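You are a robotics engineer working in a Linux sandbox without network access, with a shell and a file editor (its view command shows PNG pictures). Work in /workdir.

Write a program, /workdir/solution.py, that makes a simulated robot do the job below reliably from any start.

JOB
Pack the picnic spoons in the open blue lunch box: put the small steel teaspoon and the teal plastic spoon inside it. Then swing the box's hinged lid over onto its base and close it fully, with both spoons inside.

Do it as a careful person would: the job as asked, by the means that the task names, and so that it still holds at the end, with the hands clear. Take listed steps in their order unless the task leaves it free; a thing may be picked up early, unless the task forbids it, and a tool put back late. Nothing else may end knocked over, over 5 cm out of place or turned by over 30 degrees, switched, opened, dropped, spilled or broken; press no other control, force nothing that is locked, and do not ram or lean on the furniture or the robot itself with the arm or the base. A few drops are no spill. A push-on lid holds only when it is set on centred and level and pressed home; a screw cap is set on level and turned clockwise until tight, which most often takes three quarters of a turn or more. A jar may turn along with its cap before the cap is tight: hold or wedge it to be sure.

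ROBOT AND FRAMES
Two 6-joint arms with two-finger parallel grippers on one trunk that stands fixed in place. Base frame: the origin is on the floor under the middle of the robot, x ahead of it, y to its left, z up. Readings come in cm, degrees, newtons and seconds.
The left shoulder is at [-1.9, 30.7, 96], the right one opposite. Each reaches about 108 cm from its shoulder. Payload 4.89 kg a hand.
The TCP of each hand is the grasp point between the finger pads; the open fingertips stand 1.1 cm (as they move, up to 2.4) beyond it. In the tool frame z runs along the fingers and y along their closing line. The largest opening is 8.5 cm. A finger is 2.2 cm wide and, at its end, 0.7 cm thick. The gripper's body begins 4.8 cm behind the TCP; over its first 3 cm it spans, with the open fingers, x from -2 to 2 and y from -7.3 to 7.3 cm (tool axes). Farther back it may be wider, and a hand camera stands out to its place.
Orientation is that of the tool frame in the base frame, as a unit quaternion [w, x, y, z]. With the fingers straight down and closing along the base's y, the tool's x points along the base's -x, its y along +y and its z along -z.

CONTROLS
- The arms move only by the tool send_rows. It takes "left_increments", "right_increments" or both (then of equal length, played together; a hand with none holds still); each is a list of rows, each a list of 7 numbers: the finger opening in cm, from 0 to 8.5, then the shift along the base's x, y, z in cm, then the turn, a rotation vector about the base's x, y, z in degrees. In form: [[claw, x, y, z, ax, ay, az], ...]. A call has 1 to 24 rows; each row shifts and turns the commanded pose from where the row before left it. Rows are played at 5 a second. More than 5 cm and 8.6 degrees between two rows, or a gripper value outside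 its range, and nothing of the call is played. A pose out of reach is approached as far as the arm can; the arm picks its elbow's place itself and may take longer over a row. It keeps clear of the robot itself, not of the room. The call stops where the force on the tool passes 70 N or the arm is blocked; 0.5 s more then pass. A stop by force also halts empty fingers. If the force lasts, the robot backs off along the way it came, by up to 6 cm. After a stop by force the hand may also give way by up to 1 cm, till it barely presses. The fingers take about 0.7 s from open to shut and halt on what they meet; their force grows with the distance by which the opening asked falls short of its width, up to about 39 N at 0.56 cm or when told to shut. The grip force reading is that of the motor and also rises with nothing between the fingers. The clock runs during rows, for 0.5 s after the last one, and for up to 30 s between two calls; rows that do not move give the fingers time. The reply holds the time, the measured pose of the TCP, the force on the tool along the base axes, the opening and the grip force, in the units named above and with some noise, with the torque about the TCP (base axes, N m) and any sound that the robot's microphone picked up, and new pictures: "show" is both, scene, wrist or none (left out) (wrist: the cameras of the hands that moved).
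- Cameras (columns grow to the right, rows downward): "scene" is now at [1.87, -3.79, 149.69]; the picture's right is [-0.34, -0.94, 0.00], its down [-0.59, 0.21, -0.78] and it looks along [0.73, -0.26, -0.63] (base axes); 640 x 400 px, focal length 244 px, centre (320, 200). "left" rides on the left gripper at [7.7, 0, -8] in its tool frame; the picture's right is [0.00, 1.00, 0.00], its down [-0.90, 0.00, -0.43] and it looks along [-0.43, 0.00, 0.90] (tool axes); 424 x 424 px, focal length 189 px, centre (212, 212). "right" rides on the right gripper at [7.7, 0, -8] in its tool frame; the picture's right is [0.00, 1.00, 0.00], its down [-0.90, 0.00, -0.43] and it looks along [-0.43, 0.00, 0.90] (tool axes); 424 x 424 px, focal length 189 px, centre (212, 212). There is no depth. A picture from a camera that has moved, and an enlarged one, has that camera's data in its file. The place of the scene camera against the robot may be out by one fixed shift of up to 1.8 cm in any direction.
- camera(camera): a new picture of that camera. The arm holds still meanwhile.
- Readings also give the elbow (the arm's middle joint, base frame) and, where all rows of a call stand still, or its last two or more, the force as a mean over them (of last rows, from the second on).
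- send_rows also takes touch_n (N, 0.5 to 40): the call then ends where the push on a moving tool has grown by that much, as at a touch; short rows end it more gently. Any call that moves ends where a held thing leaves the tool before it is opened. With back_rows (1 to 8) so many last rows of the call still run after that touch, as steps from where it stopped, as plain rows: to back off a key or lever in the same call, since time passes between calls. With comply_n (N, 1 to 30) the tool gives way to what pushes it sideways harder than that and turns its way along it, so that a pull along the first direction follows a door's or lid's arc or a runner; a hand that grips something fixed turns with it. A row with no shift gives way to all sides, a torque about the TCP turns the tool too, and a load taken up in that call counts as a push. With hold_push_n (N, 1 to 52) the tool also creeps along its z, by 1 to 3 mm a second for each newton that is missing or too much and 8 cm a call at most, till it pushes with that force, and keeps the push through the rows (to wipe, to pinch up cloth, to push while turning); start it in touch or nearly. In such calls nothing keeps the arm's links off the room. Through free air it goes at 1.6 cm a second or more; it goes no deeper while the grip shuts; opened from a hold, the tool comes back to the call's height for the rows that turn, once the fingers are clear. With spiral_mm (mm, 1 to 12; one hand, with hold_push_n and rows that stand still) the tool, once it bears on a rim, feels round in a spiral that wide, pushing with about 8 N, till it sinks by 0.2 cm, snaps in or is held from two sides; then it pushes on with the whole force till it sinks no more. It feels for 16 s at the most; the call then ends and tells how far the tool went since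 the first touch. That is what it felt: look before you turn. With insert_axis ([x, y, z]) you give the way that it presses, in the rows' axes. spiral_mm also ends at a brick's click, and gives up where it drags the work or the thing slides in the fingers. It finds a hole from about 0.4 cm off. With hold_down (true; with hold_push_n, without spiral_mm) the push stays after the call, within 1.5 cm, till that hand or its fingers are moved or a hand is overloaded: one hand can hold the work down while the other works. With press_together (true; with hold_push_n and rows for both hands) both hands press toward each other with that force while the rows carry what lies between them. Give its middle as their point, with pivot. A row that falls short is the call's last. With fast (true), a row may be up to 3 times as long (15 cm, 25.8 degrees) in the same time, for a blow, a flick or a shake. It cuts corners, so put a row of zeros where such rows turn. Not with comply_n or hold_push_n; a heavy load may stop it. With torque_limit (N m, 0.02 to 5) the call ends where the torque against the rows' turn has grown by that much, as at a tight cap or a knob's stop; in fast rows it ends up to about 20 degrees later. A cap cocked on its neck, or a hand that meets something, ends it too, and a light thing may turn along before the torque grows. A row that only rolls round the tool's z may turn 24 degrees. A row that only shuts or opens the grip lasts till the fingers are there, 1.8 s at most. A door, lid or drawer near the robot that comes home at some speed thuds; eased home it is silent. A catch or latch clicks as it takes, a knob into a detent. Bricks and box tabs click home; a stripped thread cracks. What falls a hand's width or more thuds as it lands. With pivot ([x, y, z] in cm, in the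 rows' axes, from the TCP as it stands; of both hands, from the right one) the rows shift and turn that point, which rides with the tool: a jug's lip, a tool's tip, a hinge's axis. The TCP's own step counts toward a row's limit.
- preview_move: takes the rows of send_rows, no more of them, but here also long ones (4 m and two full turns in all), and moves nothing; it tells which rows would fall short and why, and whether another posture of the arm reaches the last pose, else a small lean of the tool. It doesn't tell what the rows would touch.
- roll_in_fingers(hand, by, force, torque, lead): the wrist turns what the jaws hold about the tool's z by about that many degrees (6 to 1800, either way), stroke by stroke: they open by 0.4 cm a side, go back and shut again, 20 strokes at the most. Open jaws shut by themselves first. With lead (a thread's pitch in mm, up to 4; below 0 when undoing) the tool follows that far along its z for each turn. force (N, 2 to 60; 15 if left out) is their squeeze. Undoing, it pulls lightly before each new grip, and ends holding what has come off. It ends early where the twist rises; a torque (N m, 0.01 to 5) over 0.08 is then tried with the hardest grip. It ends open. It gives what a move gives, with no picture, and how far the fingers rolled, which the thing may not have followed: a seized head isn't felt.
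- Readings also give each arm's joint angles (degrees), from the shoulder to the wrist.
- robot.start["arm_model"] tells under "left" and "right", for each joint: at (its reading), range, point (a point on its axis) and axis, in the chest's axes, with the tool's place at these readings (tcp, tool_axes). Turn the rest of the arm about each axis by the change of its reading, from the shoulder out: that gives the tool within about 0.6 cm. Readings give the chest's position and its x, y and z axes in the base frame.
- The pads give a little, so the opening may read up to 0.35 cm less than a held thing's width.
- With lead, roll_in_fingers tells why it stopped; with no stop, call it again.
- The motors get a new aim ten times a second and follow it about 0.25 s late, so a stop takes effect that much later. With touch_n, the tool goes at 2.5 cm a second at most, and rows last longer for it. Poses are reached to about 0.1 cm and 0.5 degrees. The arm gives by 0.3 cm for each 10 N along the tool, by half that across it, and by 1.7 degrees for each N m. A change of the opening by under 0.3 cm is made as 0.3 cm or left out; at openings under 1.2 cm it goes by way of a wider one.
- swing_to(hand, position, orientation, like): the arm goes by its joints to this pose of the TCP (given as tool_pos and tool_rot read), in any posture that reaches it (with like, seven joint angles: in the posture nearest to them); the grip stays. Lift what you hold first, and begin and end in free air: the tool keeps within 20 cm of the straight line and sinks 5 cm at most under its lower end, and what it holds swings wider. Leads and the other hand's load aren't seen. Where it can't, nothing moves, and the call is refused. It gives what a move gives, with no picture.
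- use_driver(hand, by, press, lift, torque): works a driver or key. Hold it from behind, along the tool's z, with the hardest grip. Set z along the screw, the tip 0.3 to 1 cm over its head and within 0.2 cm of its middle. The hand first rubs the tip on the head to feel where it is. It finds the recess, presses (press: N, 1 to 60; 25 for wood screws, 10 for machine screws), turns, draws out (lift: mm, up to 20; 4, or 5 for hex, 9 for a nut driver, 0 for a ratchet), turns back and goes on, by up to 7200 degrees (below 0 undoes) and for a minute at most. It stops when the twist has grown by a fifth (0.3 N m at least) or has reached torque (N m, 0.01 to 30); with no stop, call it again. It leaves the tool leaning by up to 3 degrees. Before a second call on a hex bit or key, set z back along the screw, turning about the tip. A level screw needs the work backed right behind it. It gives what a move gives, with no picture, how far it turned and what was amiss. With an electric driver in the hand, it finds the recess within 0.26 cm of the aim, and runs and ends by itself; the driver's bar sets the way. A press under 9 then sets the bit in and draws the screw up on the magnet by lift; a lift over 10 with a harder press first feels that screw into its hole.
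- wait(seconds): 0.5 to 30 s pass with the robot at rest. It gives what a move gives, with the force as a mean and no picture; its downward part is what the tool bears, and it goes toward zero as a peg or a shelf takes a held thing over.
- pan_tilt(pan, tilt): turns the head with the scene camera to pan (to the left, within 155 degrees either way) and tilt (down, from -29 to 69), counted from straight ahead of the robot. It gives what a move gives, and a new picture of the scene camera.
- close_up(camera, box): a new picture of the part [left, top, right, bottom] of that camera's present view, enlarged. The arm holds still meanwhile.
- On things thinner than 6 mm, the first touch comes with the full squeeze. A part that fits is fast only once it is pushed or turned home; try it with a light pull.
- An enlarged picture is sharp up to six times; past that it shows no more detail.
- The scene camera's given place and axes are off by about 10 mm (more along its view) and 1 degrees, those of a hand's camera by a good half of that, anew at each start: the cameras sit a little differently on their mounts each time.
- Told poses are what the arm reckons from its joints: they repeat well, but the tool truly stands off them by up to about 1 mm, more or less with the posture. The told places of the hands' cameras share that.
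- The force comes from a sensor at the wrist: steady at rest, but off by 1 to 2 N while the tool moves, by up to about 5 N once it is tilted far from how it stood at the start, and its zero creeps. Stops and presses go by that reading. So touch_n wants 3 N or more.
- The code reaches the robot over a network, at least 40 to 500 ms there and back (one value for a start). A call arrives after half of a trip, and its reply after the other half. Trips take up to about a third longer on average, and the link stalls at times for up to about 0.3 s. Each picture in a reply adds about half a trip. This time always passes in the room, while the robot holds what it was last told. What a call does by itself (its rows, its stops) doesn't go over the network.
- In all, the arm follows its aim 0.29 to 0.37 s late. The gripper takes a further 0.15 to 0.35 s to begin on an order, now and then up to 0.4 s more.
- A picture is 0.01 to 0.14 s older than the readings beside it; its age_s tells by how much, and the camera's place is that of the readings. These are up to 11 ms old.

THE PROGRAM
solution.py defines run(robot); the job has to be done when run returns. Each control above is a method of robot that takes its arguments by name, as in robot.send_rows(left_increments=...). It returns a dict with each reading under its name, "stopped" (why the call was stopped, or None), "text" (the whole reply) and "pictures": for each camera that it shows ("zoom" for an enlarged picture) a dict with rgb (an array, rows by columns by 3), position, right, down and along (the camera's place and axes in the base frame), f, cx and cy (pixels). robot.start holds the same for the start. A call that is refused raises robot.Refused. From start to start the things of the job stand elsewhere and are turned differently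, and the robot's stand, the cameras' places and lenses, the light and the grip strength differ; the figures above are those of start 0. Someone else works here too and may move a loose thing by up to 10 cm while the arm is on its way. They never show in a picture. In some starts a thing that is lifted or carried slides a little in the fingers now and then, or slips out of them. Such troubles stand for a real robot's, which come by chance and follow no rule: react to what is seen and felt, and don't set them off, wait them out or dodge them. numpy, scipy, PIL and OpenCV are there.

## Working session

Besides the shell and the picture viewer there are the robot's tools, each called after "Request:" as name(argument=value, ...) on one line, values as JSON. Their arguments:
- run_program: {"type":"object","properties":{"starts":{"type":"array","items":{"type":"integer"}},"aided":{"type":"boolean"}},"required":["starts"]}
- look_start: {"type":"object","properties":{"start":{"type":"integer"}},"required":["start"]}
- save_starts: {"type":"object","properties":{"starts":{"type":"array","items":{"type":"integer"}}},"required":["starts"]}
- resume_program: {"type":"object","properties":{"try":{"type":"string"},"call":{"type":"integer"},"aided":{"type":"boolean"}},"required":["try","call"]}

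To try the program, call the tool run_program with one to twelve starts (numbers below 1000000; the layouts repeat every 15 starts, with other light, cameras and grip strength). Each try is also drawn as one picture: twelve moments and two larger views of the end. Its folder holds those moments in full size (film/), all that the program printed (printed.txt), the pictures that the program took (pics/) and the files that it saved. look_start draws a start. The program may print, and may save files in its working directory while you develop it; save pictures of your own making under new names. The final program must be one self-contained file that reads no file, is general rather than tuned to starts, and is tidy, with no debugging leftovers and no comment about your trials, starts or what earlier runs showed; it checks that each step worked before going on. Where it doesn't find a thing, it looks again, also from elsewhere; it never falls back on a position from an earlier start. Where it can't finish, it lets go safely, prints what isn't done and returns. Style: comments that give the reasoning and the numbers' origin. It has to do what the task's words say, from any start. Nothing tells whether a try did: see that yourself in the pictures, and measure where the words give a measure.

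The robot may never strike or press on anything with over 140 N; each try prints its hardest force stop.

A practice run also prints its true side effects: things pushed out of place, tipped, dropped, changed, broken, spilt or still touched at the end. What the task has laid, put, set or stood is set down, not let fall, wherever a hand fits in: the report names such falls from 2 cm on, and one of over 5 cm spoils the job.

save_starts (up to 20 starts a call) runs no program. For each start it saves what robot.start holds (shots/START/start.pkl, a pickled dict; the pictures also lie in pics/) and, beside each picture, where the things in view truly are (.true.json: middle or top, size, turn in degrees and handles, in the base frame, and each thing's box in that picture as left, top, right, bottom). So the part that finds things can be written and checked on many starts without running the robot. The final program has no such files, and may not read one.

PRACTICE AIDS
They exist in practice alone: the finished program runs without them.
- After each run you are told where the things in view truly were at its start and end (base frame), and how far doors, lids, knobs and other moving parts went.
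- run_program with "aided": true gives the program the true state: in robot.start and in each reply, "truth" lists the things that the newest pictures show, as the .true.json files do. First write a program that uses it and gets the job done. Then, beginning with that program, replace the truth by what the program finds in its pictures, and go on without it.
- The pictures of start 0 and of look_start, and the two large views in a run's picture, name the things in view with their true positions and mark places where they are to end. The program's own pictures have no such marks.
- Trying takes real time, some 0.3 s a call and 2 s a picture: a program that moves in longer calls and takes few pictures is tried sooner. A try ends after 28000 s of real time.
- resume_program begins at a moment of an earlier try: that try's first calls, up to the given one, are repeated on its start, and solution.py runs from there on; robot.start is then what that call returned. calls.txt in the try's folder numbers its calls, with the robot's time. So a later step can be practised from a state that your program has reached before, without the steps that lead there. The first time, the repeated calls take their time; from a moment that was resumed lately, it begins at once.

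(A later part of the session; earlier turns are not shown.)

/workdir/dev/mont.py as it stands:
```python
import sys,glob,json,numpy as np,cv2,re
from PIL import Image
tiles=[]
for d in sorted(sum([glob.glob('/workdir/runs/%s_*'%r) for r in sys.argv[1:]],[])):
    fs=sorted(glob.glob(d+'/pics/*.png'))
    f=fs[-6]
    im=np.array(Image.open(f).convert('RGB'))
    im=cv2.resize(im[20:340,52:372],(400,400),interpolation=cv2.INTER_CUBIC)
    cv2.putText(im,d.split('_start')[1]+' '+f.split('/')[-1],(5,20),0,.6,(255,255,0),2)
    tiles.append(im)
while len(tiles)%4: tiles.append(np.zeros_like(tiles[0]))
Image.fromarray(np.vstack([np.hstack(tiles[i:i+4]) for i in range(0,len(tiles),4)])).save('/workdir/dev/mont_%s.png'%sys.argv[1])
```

View /workdir/dev/mont_038.png

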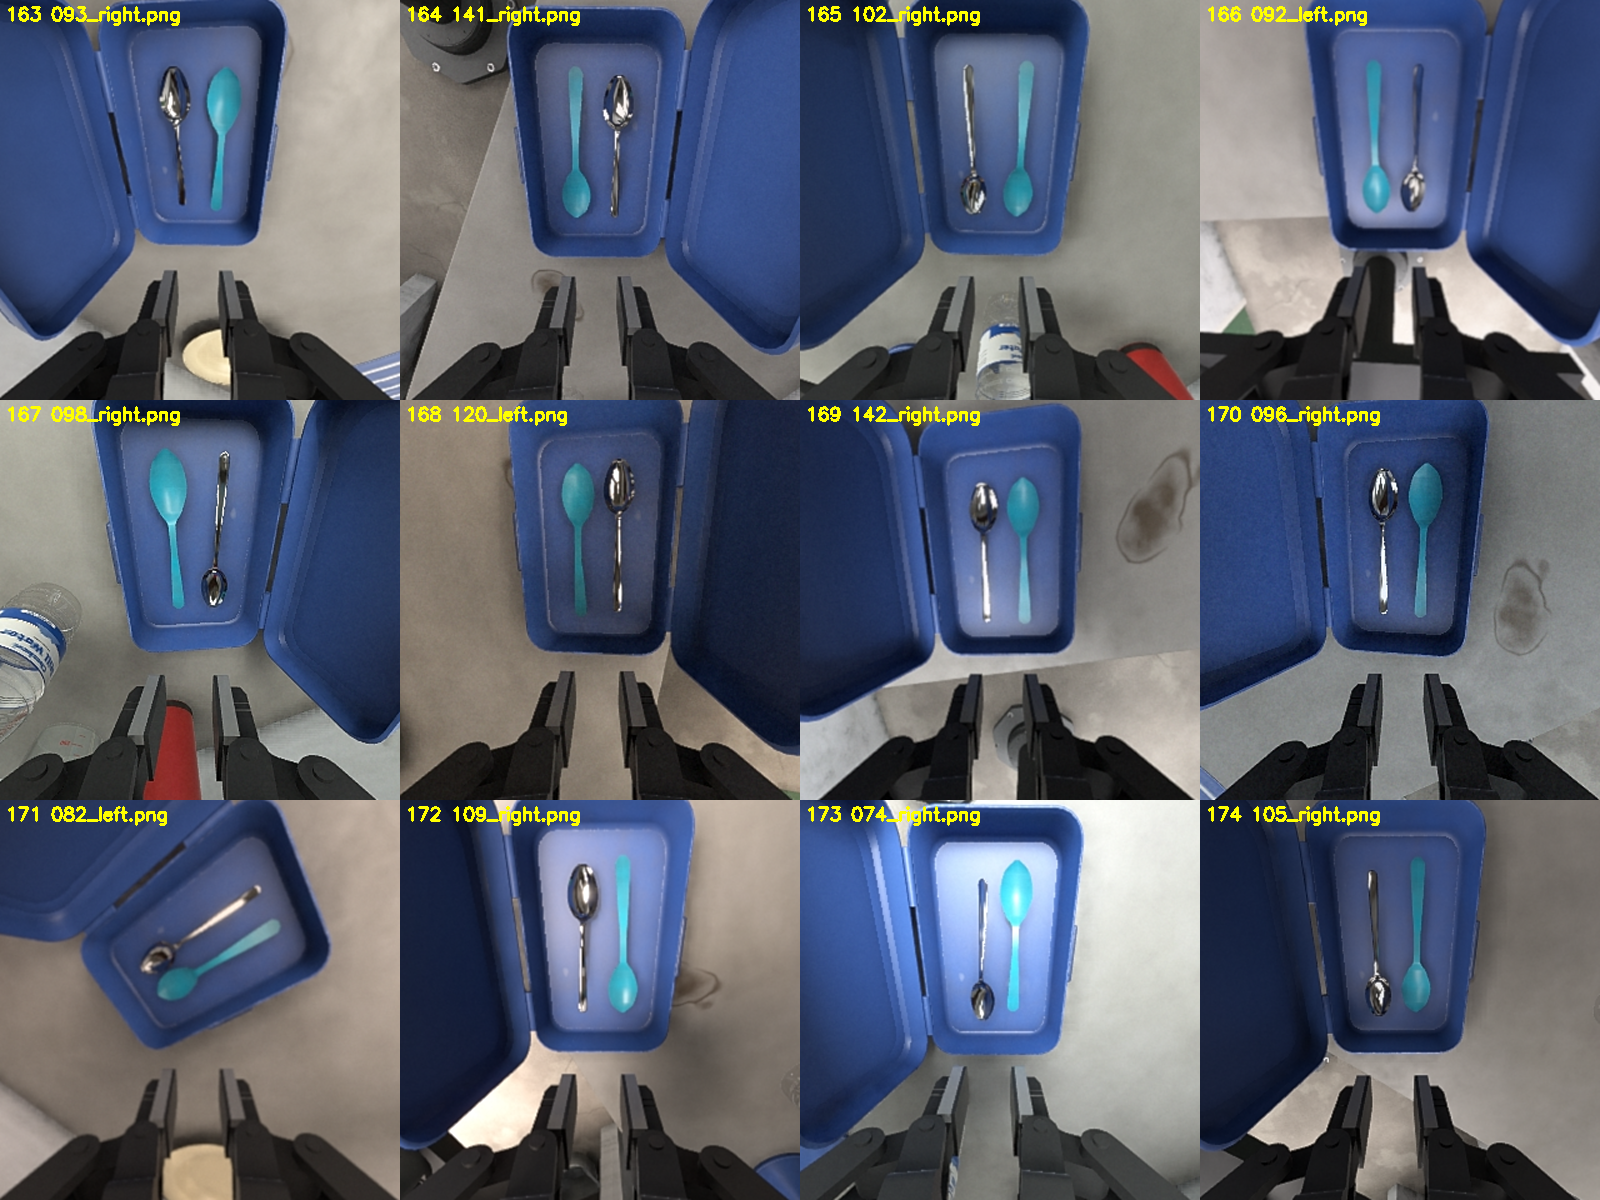

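View /workdir/dev/all.png

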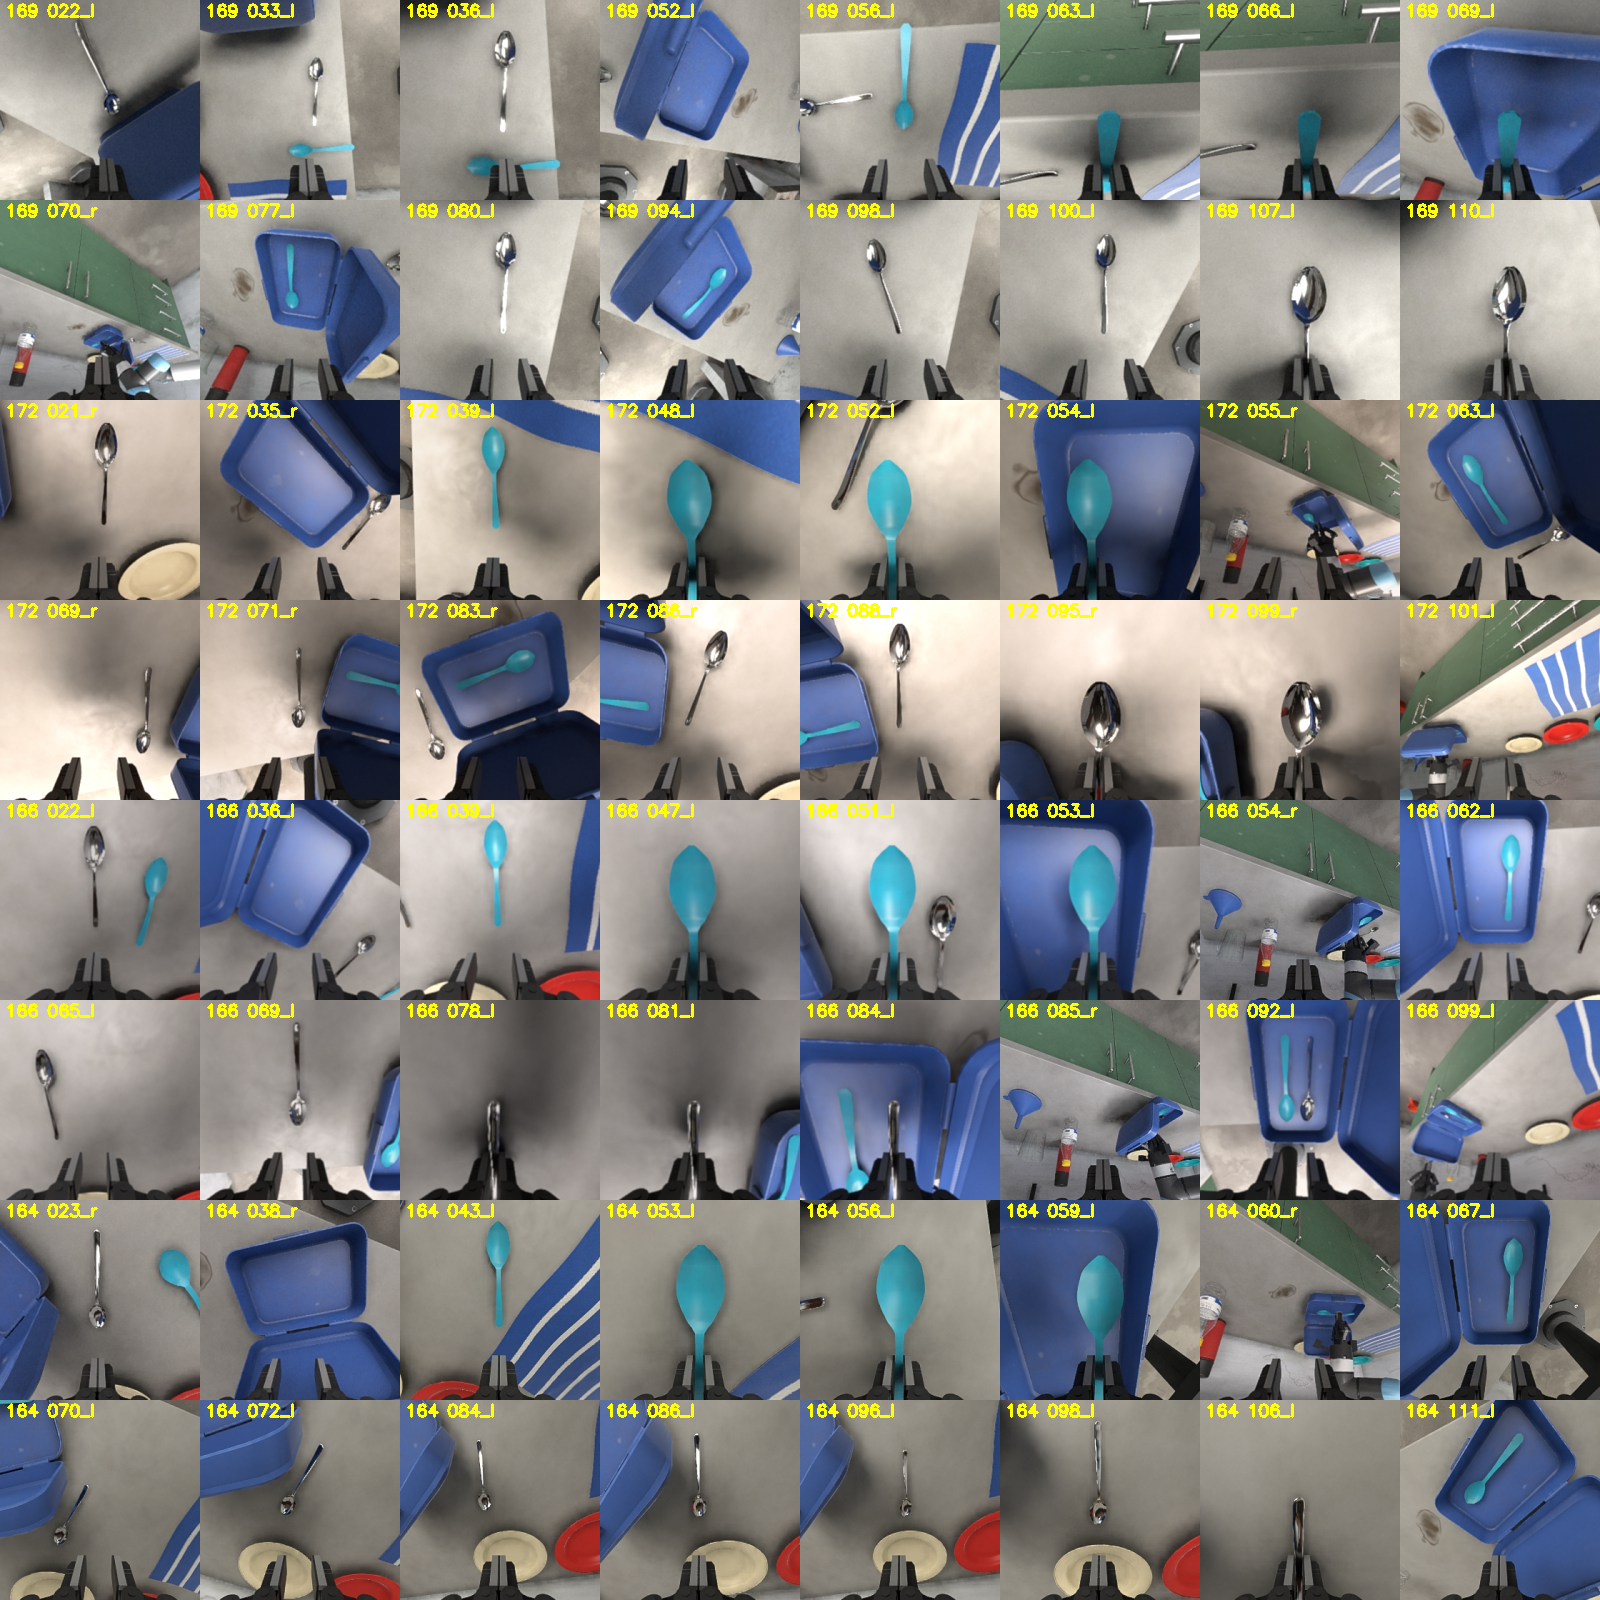

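Request:
run_program(starts=[175,176,177])

```text
start 175: the program ran to its end; ended at 243 s after 84 calls; force stops 0; side effects: none; picture: runs/039_start175/film.png
truly, at the start (base frame, cm): teaspoon middle [73.3, 1.9, 91.7], turned 93.0 degrees; lunch box top [72.9, -17.8, 91.4], turned -26.0 degrees; teal plastic spoon middle [69.7, 19.6, 91.7], turned -3.0 degrees; lunch box lid middle [77.9, -7.8, 102.0], turned to 105.0 degrees (shut 0.0, open 105.0); lid middle [82.2, -52.3, 112.0], turned 180.0 degrees; lunch box middle [72.9, -17.8, 93.1], turned -26.0 degrees
truly, at the end (base frame, cm): lunch box lid middle [72.8, -18.0, 97.7], turned to -0.0 degrees (shut 0.0, open 105.0); lid middle [82.2, -52.3, 112.0], turned 180.0 degrees
truly, parts that move: lunch box lid turns from 0 (shut) to 105 (open) degrees: 105 at the start, -0 to 105 on the way, -0 at the end; top dish cupboard drawer slides from 0 (shut) to 475 (open) mm: 0 at the start, 0 to 0 on the way, 0 at the end; second dish cupboard drawer slides from 0 (shut) to 475 (open) mm: 0 at the start, 0 to 0 on the way, 0 at the end; left dish cupboard cupboard door turns from 0 (shut) to 94 (open) degrees: 0 at the start, 0 to 0 on the way, 0 at the end
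Done: both spoons are in the lunch box and its lid is latched.

start 176: the program ran to its end; ended at 297 s after 117 calls; force stops 0; side effects: none; picture: runs/039_start176/film.png
truly, at the start (base frame, cm): teaspoon middle [78.2, 20.5, 91.7], turned -177.0 degrees; lunch box top [73.7, -22.2, 91.4], turned -98.0 degrees; teal plastic spoon middle [64.3, 29.6, 91.7], turned -76.0 degrees; lunch box lid middle [84.8, -23.7, 102.0], turned to 105.0 degrees (shut 0.0, open 105.0)
truly, at the end (base frame, cm): lunch box lid middle [73.5, -22.2, 97.7], turned to -0.0 degrees (shut 0.0, open 105.0)
truly, parts that move: lunch box lid turns from 0 (shut) to 105 (open) degrees: 105 at the start, -0 to 105 on the way, -0 at the end; top dish cupboard drawer slides from 0 (shut) to 475 (open) mm: 0 at the start, 0 to 0 on the way, 0 at the end; second dish cupboard drawer slides from 0 (shut) to 475 (open) mm: 0 at the start, 0 to 0 on the way, 0 at the end; left dish cupboard cupboard door turns from 0 (shut) to 94 (open) degrees: 0 at the start, 0 to 0 on the way, 0 at the end
Trying again: the fingers missed the steel teaspoon.
Done: both spoons are in the lunch box and its lid is latched.

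start 177: the program ran to its end; ended at 648 s after 193 calls; force stops 0; side effects: none; picture: runs/039_start177/film.png
truly, at the start (base frame, cm): teaspoon middle [87.8, 23.4, 91.7], turned -58.0 degrees; lunch box top [89.4, -17.7, 91.4], turned -31.0 degrees; teal plastic spoon middle [81.0, 3.5, 91.7], turned -169.0 degrees; lunch box lid middle [95.1, -8.1, 102.0], turned to 105.0 degrees (shut 0.0, open 105.0)
truly, at the end (base frame, cm): lunch box lid middle [89.3, -18.0, 97.7], turned to -0.0 degrees (shut 0.0, open 105.0)
truly, parts that move: lunch box lid turns from 0 (shut) to 105 (open) degrees: 105 at the start, -0 to 105 on the way, -0 at the end; top dish cupboard drawer slides from 0 (shut) to 475 (open) mm: 0 at the start, 0 to 0 on the way, 0 at the end; second dish cupboard drawer slides from 0 (shut) to 475 (open) mm: 0 at the start, 0 to 0 on the way, 0 at the end; left dish cupboard cupboard door turns from 0 (shut) to 94 (open) degrees: 0 at the start, 0 to 0 on the way, 0 at the end
Trying again: the steel teaspoon slipped out of the fingers.
Trying again: the fingers missed the teal spoon.
Trying again: the steel teaspoon slipped out of the fingers.
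Trying again: the steel teaspoon slipped out of the fingers.
Trying again: the steel teaspoon has slid in the fingers.
Done: both spoons are in the lunch box and its lid is latched.
```

View /workdir/runs/038_start174/film.png

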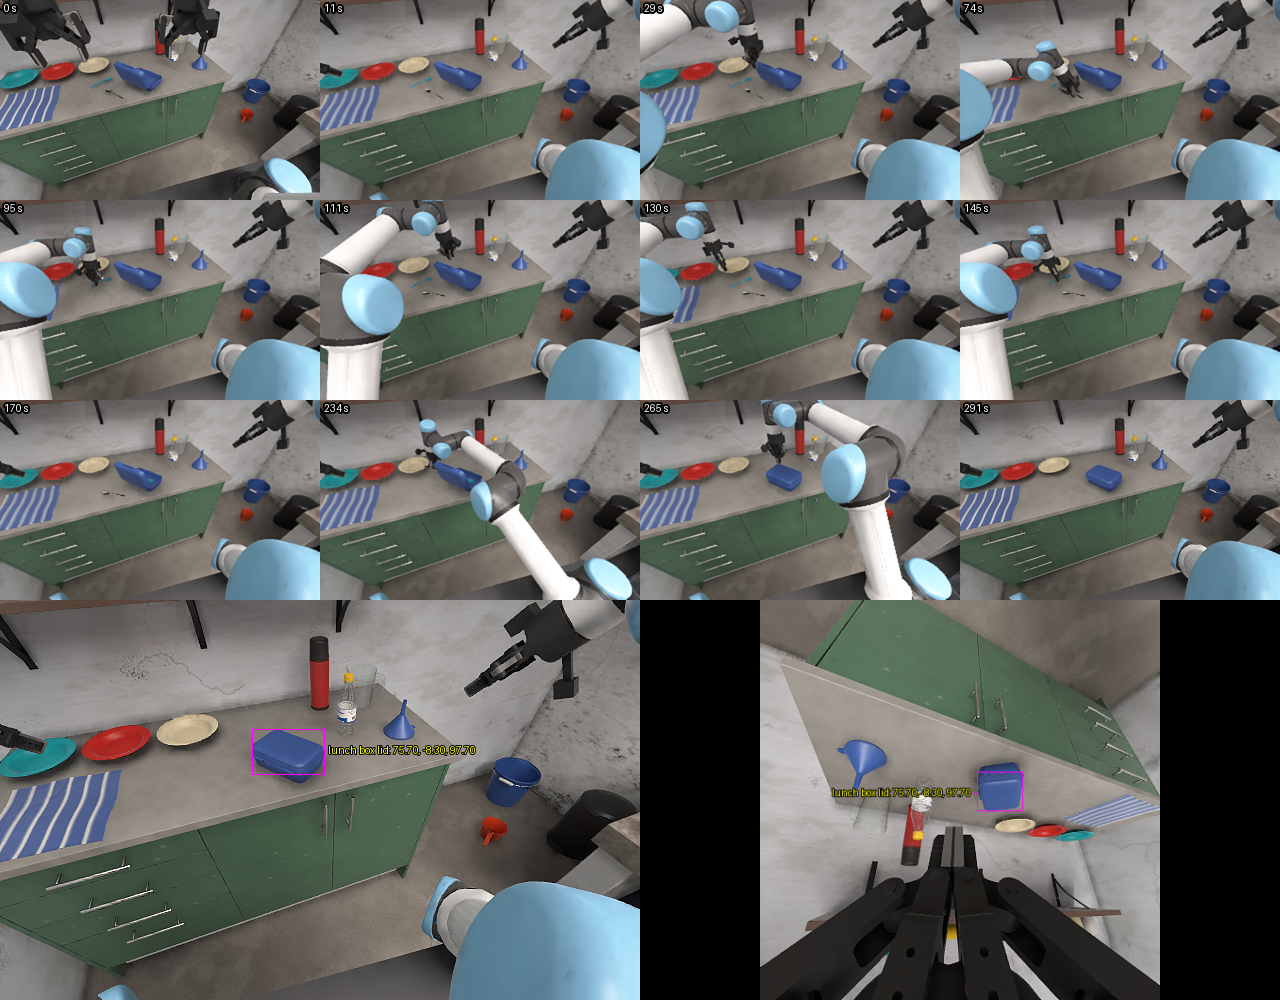

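```bash
cd /workdir/dev; python mont.py 039; cmp ../solution.py ../runs/039_start177/solution.py && cmp ../solution.py ../runs/038_start163/solution.py && echo same; for k in "slipped out" "has slid" "missed"; do echo "$k: $(cat ../runs/03[89]_*/printed.txt | grep -c "$k") in $(grep -l "$k" ../runs/03[89]_*/printed.txt | wc -l) tries"; done
```

```text
same
slipped out: 7 in 4 tries
has slid: 2 in 2 tries
missed: 9 in 7 tries
```

View /workdir/dev/mont_039.png

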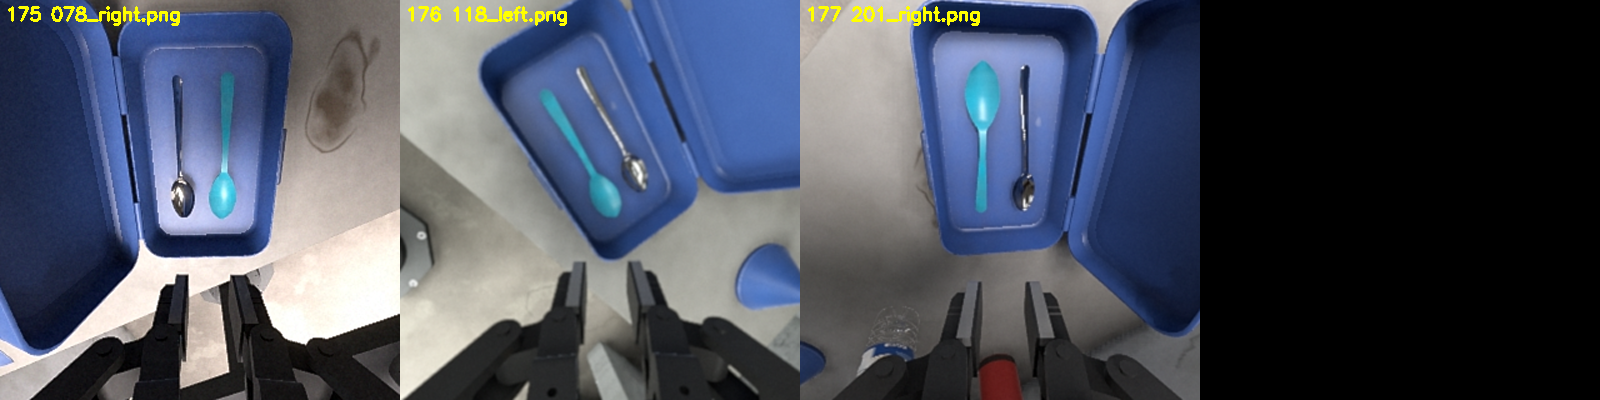

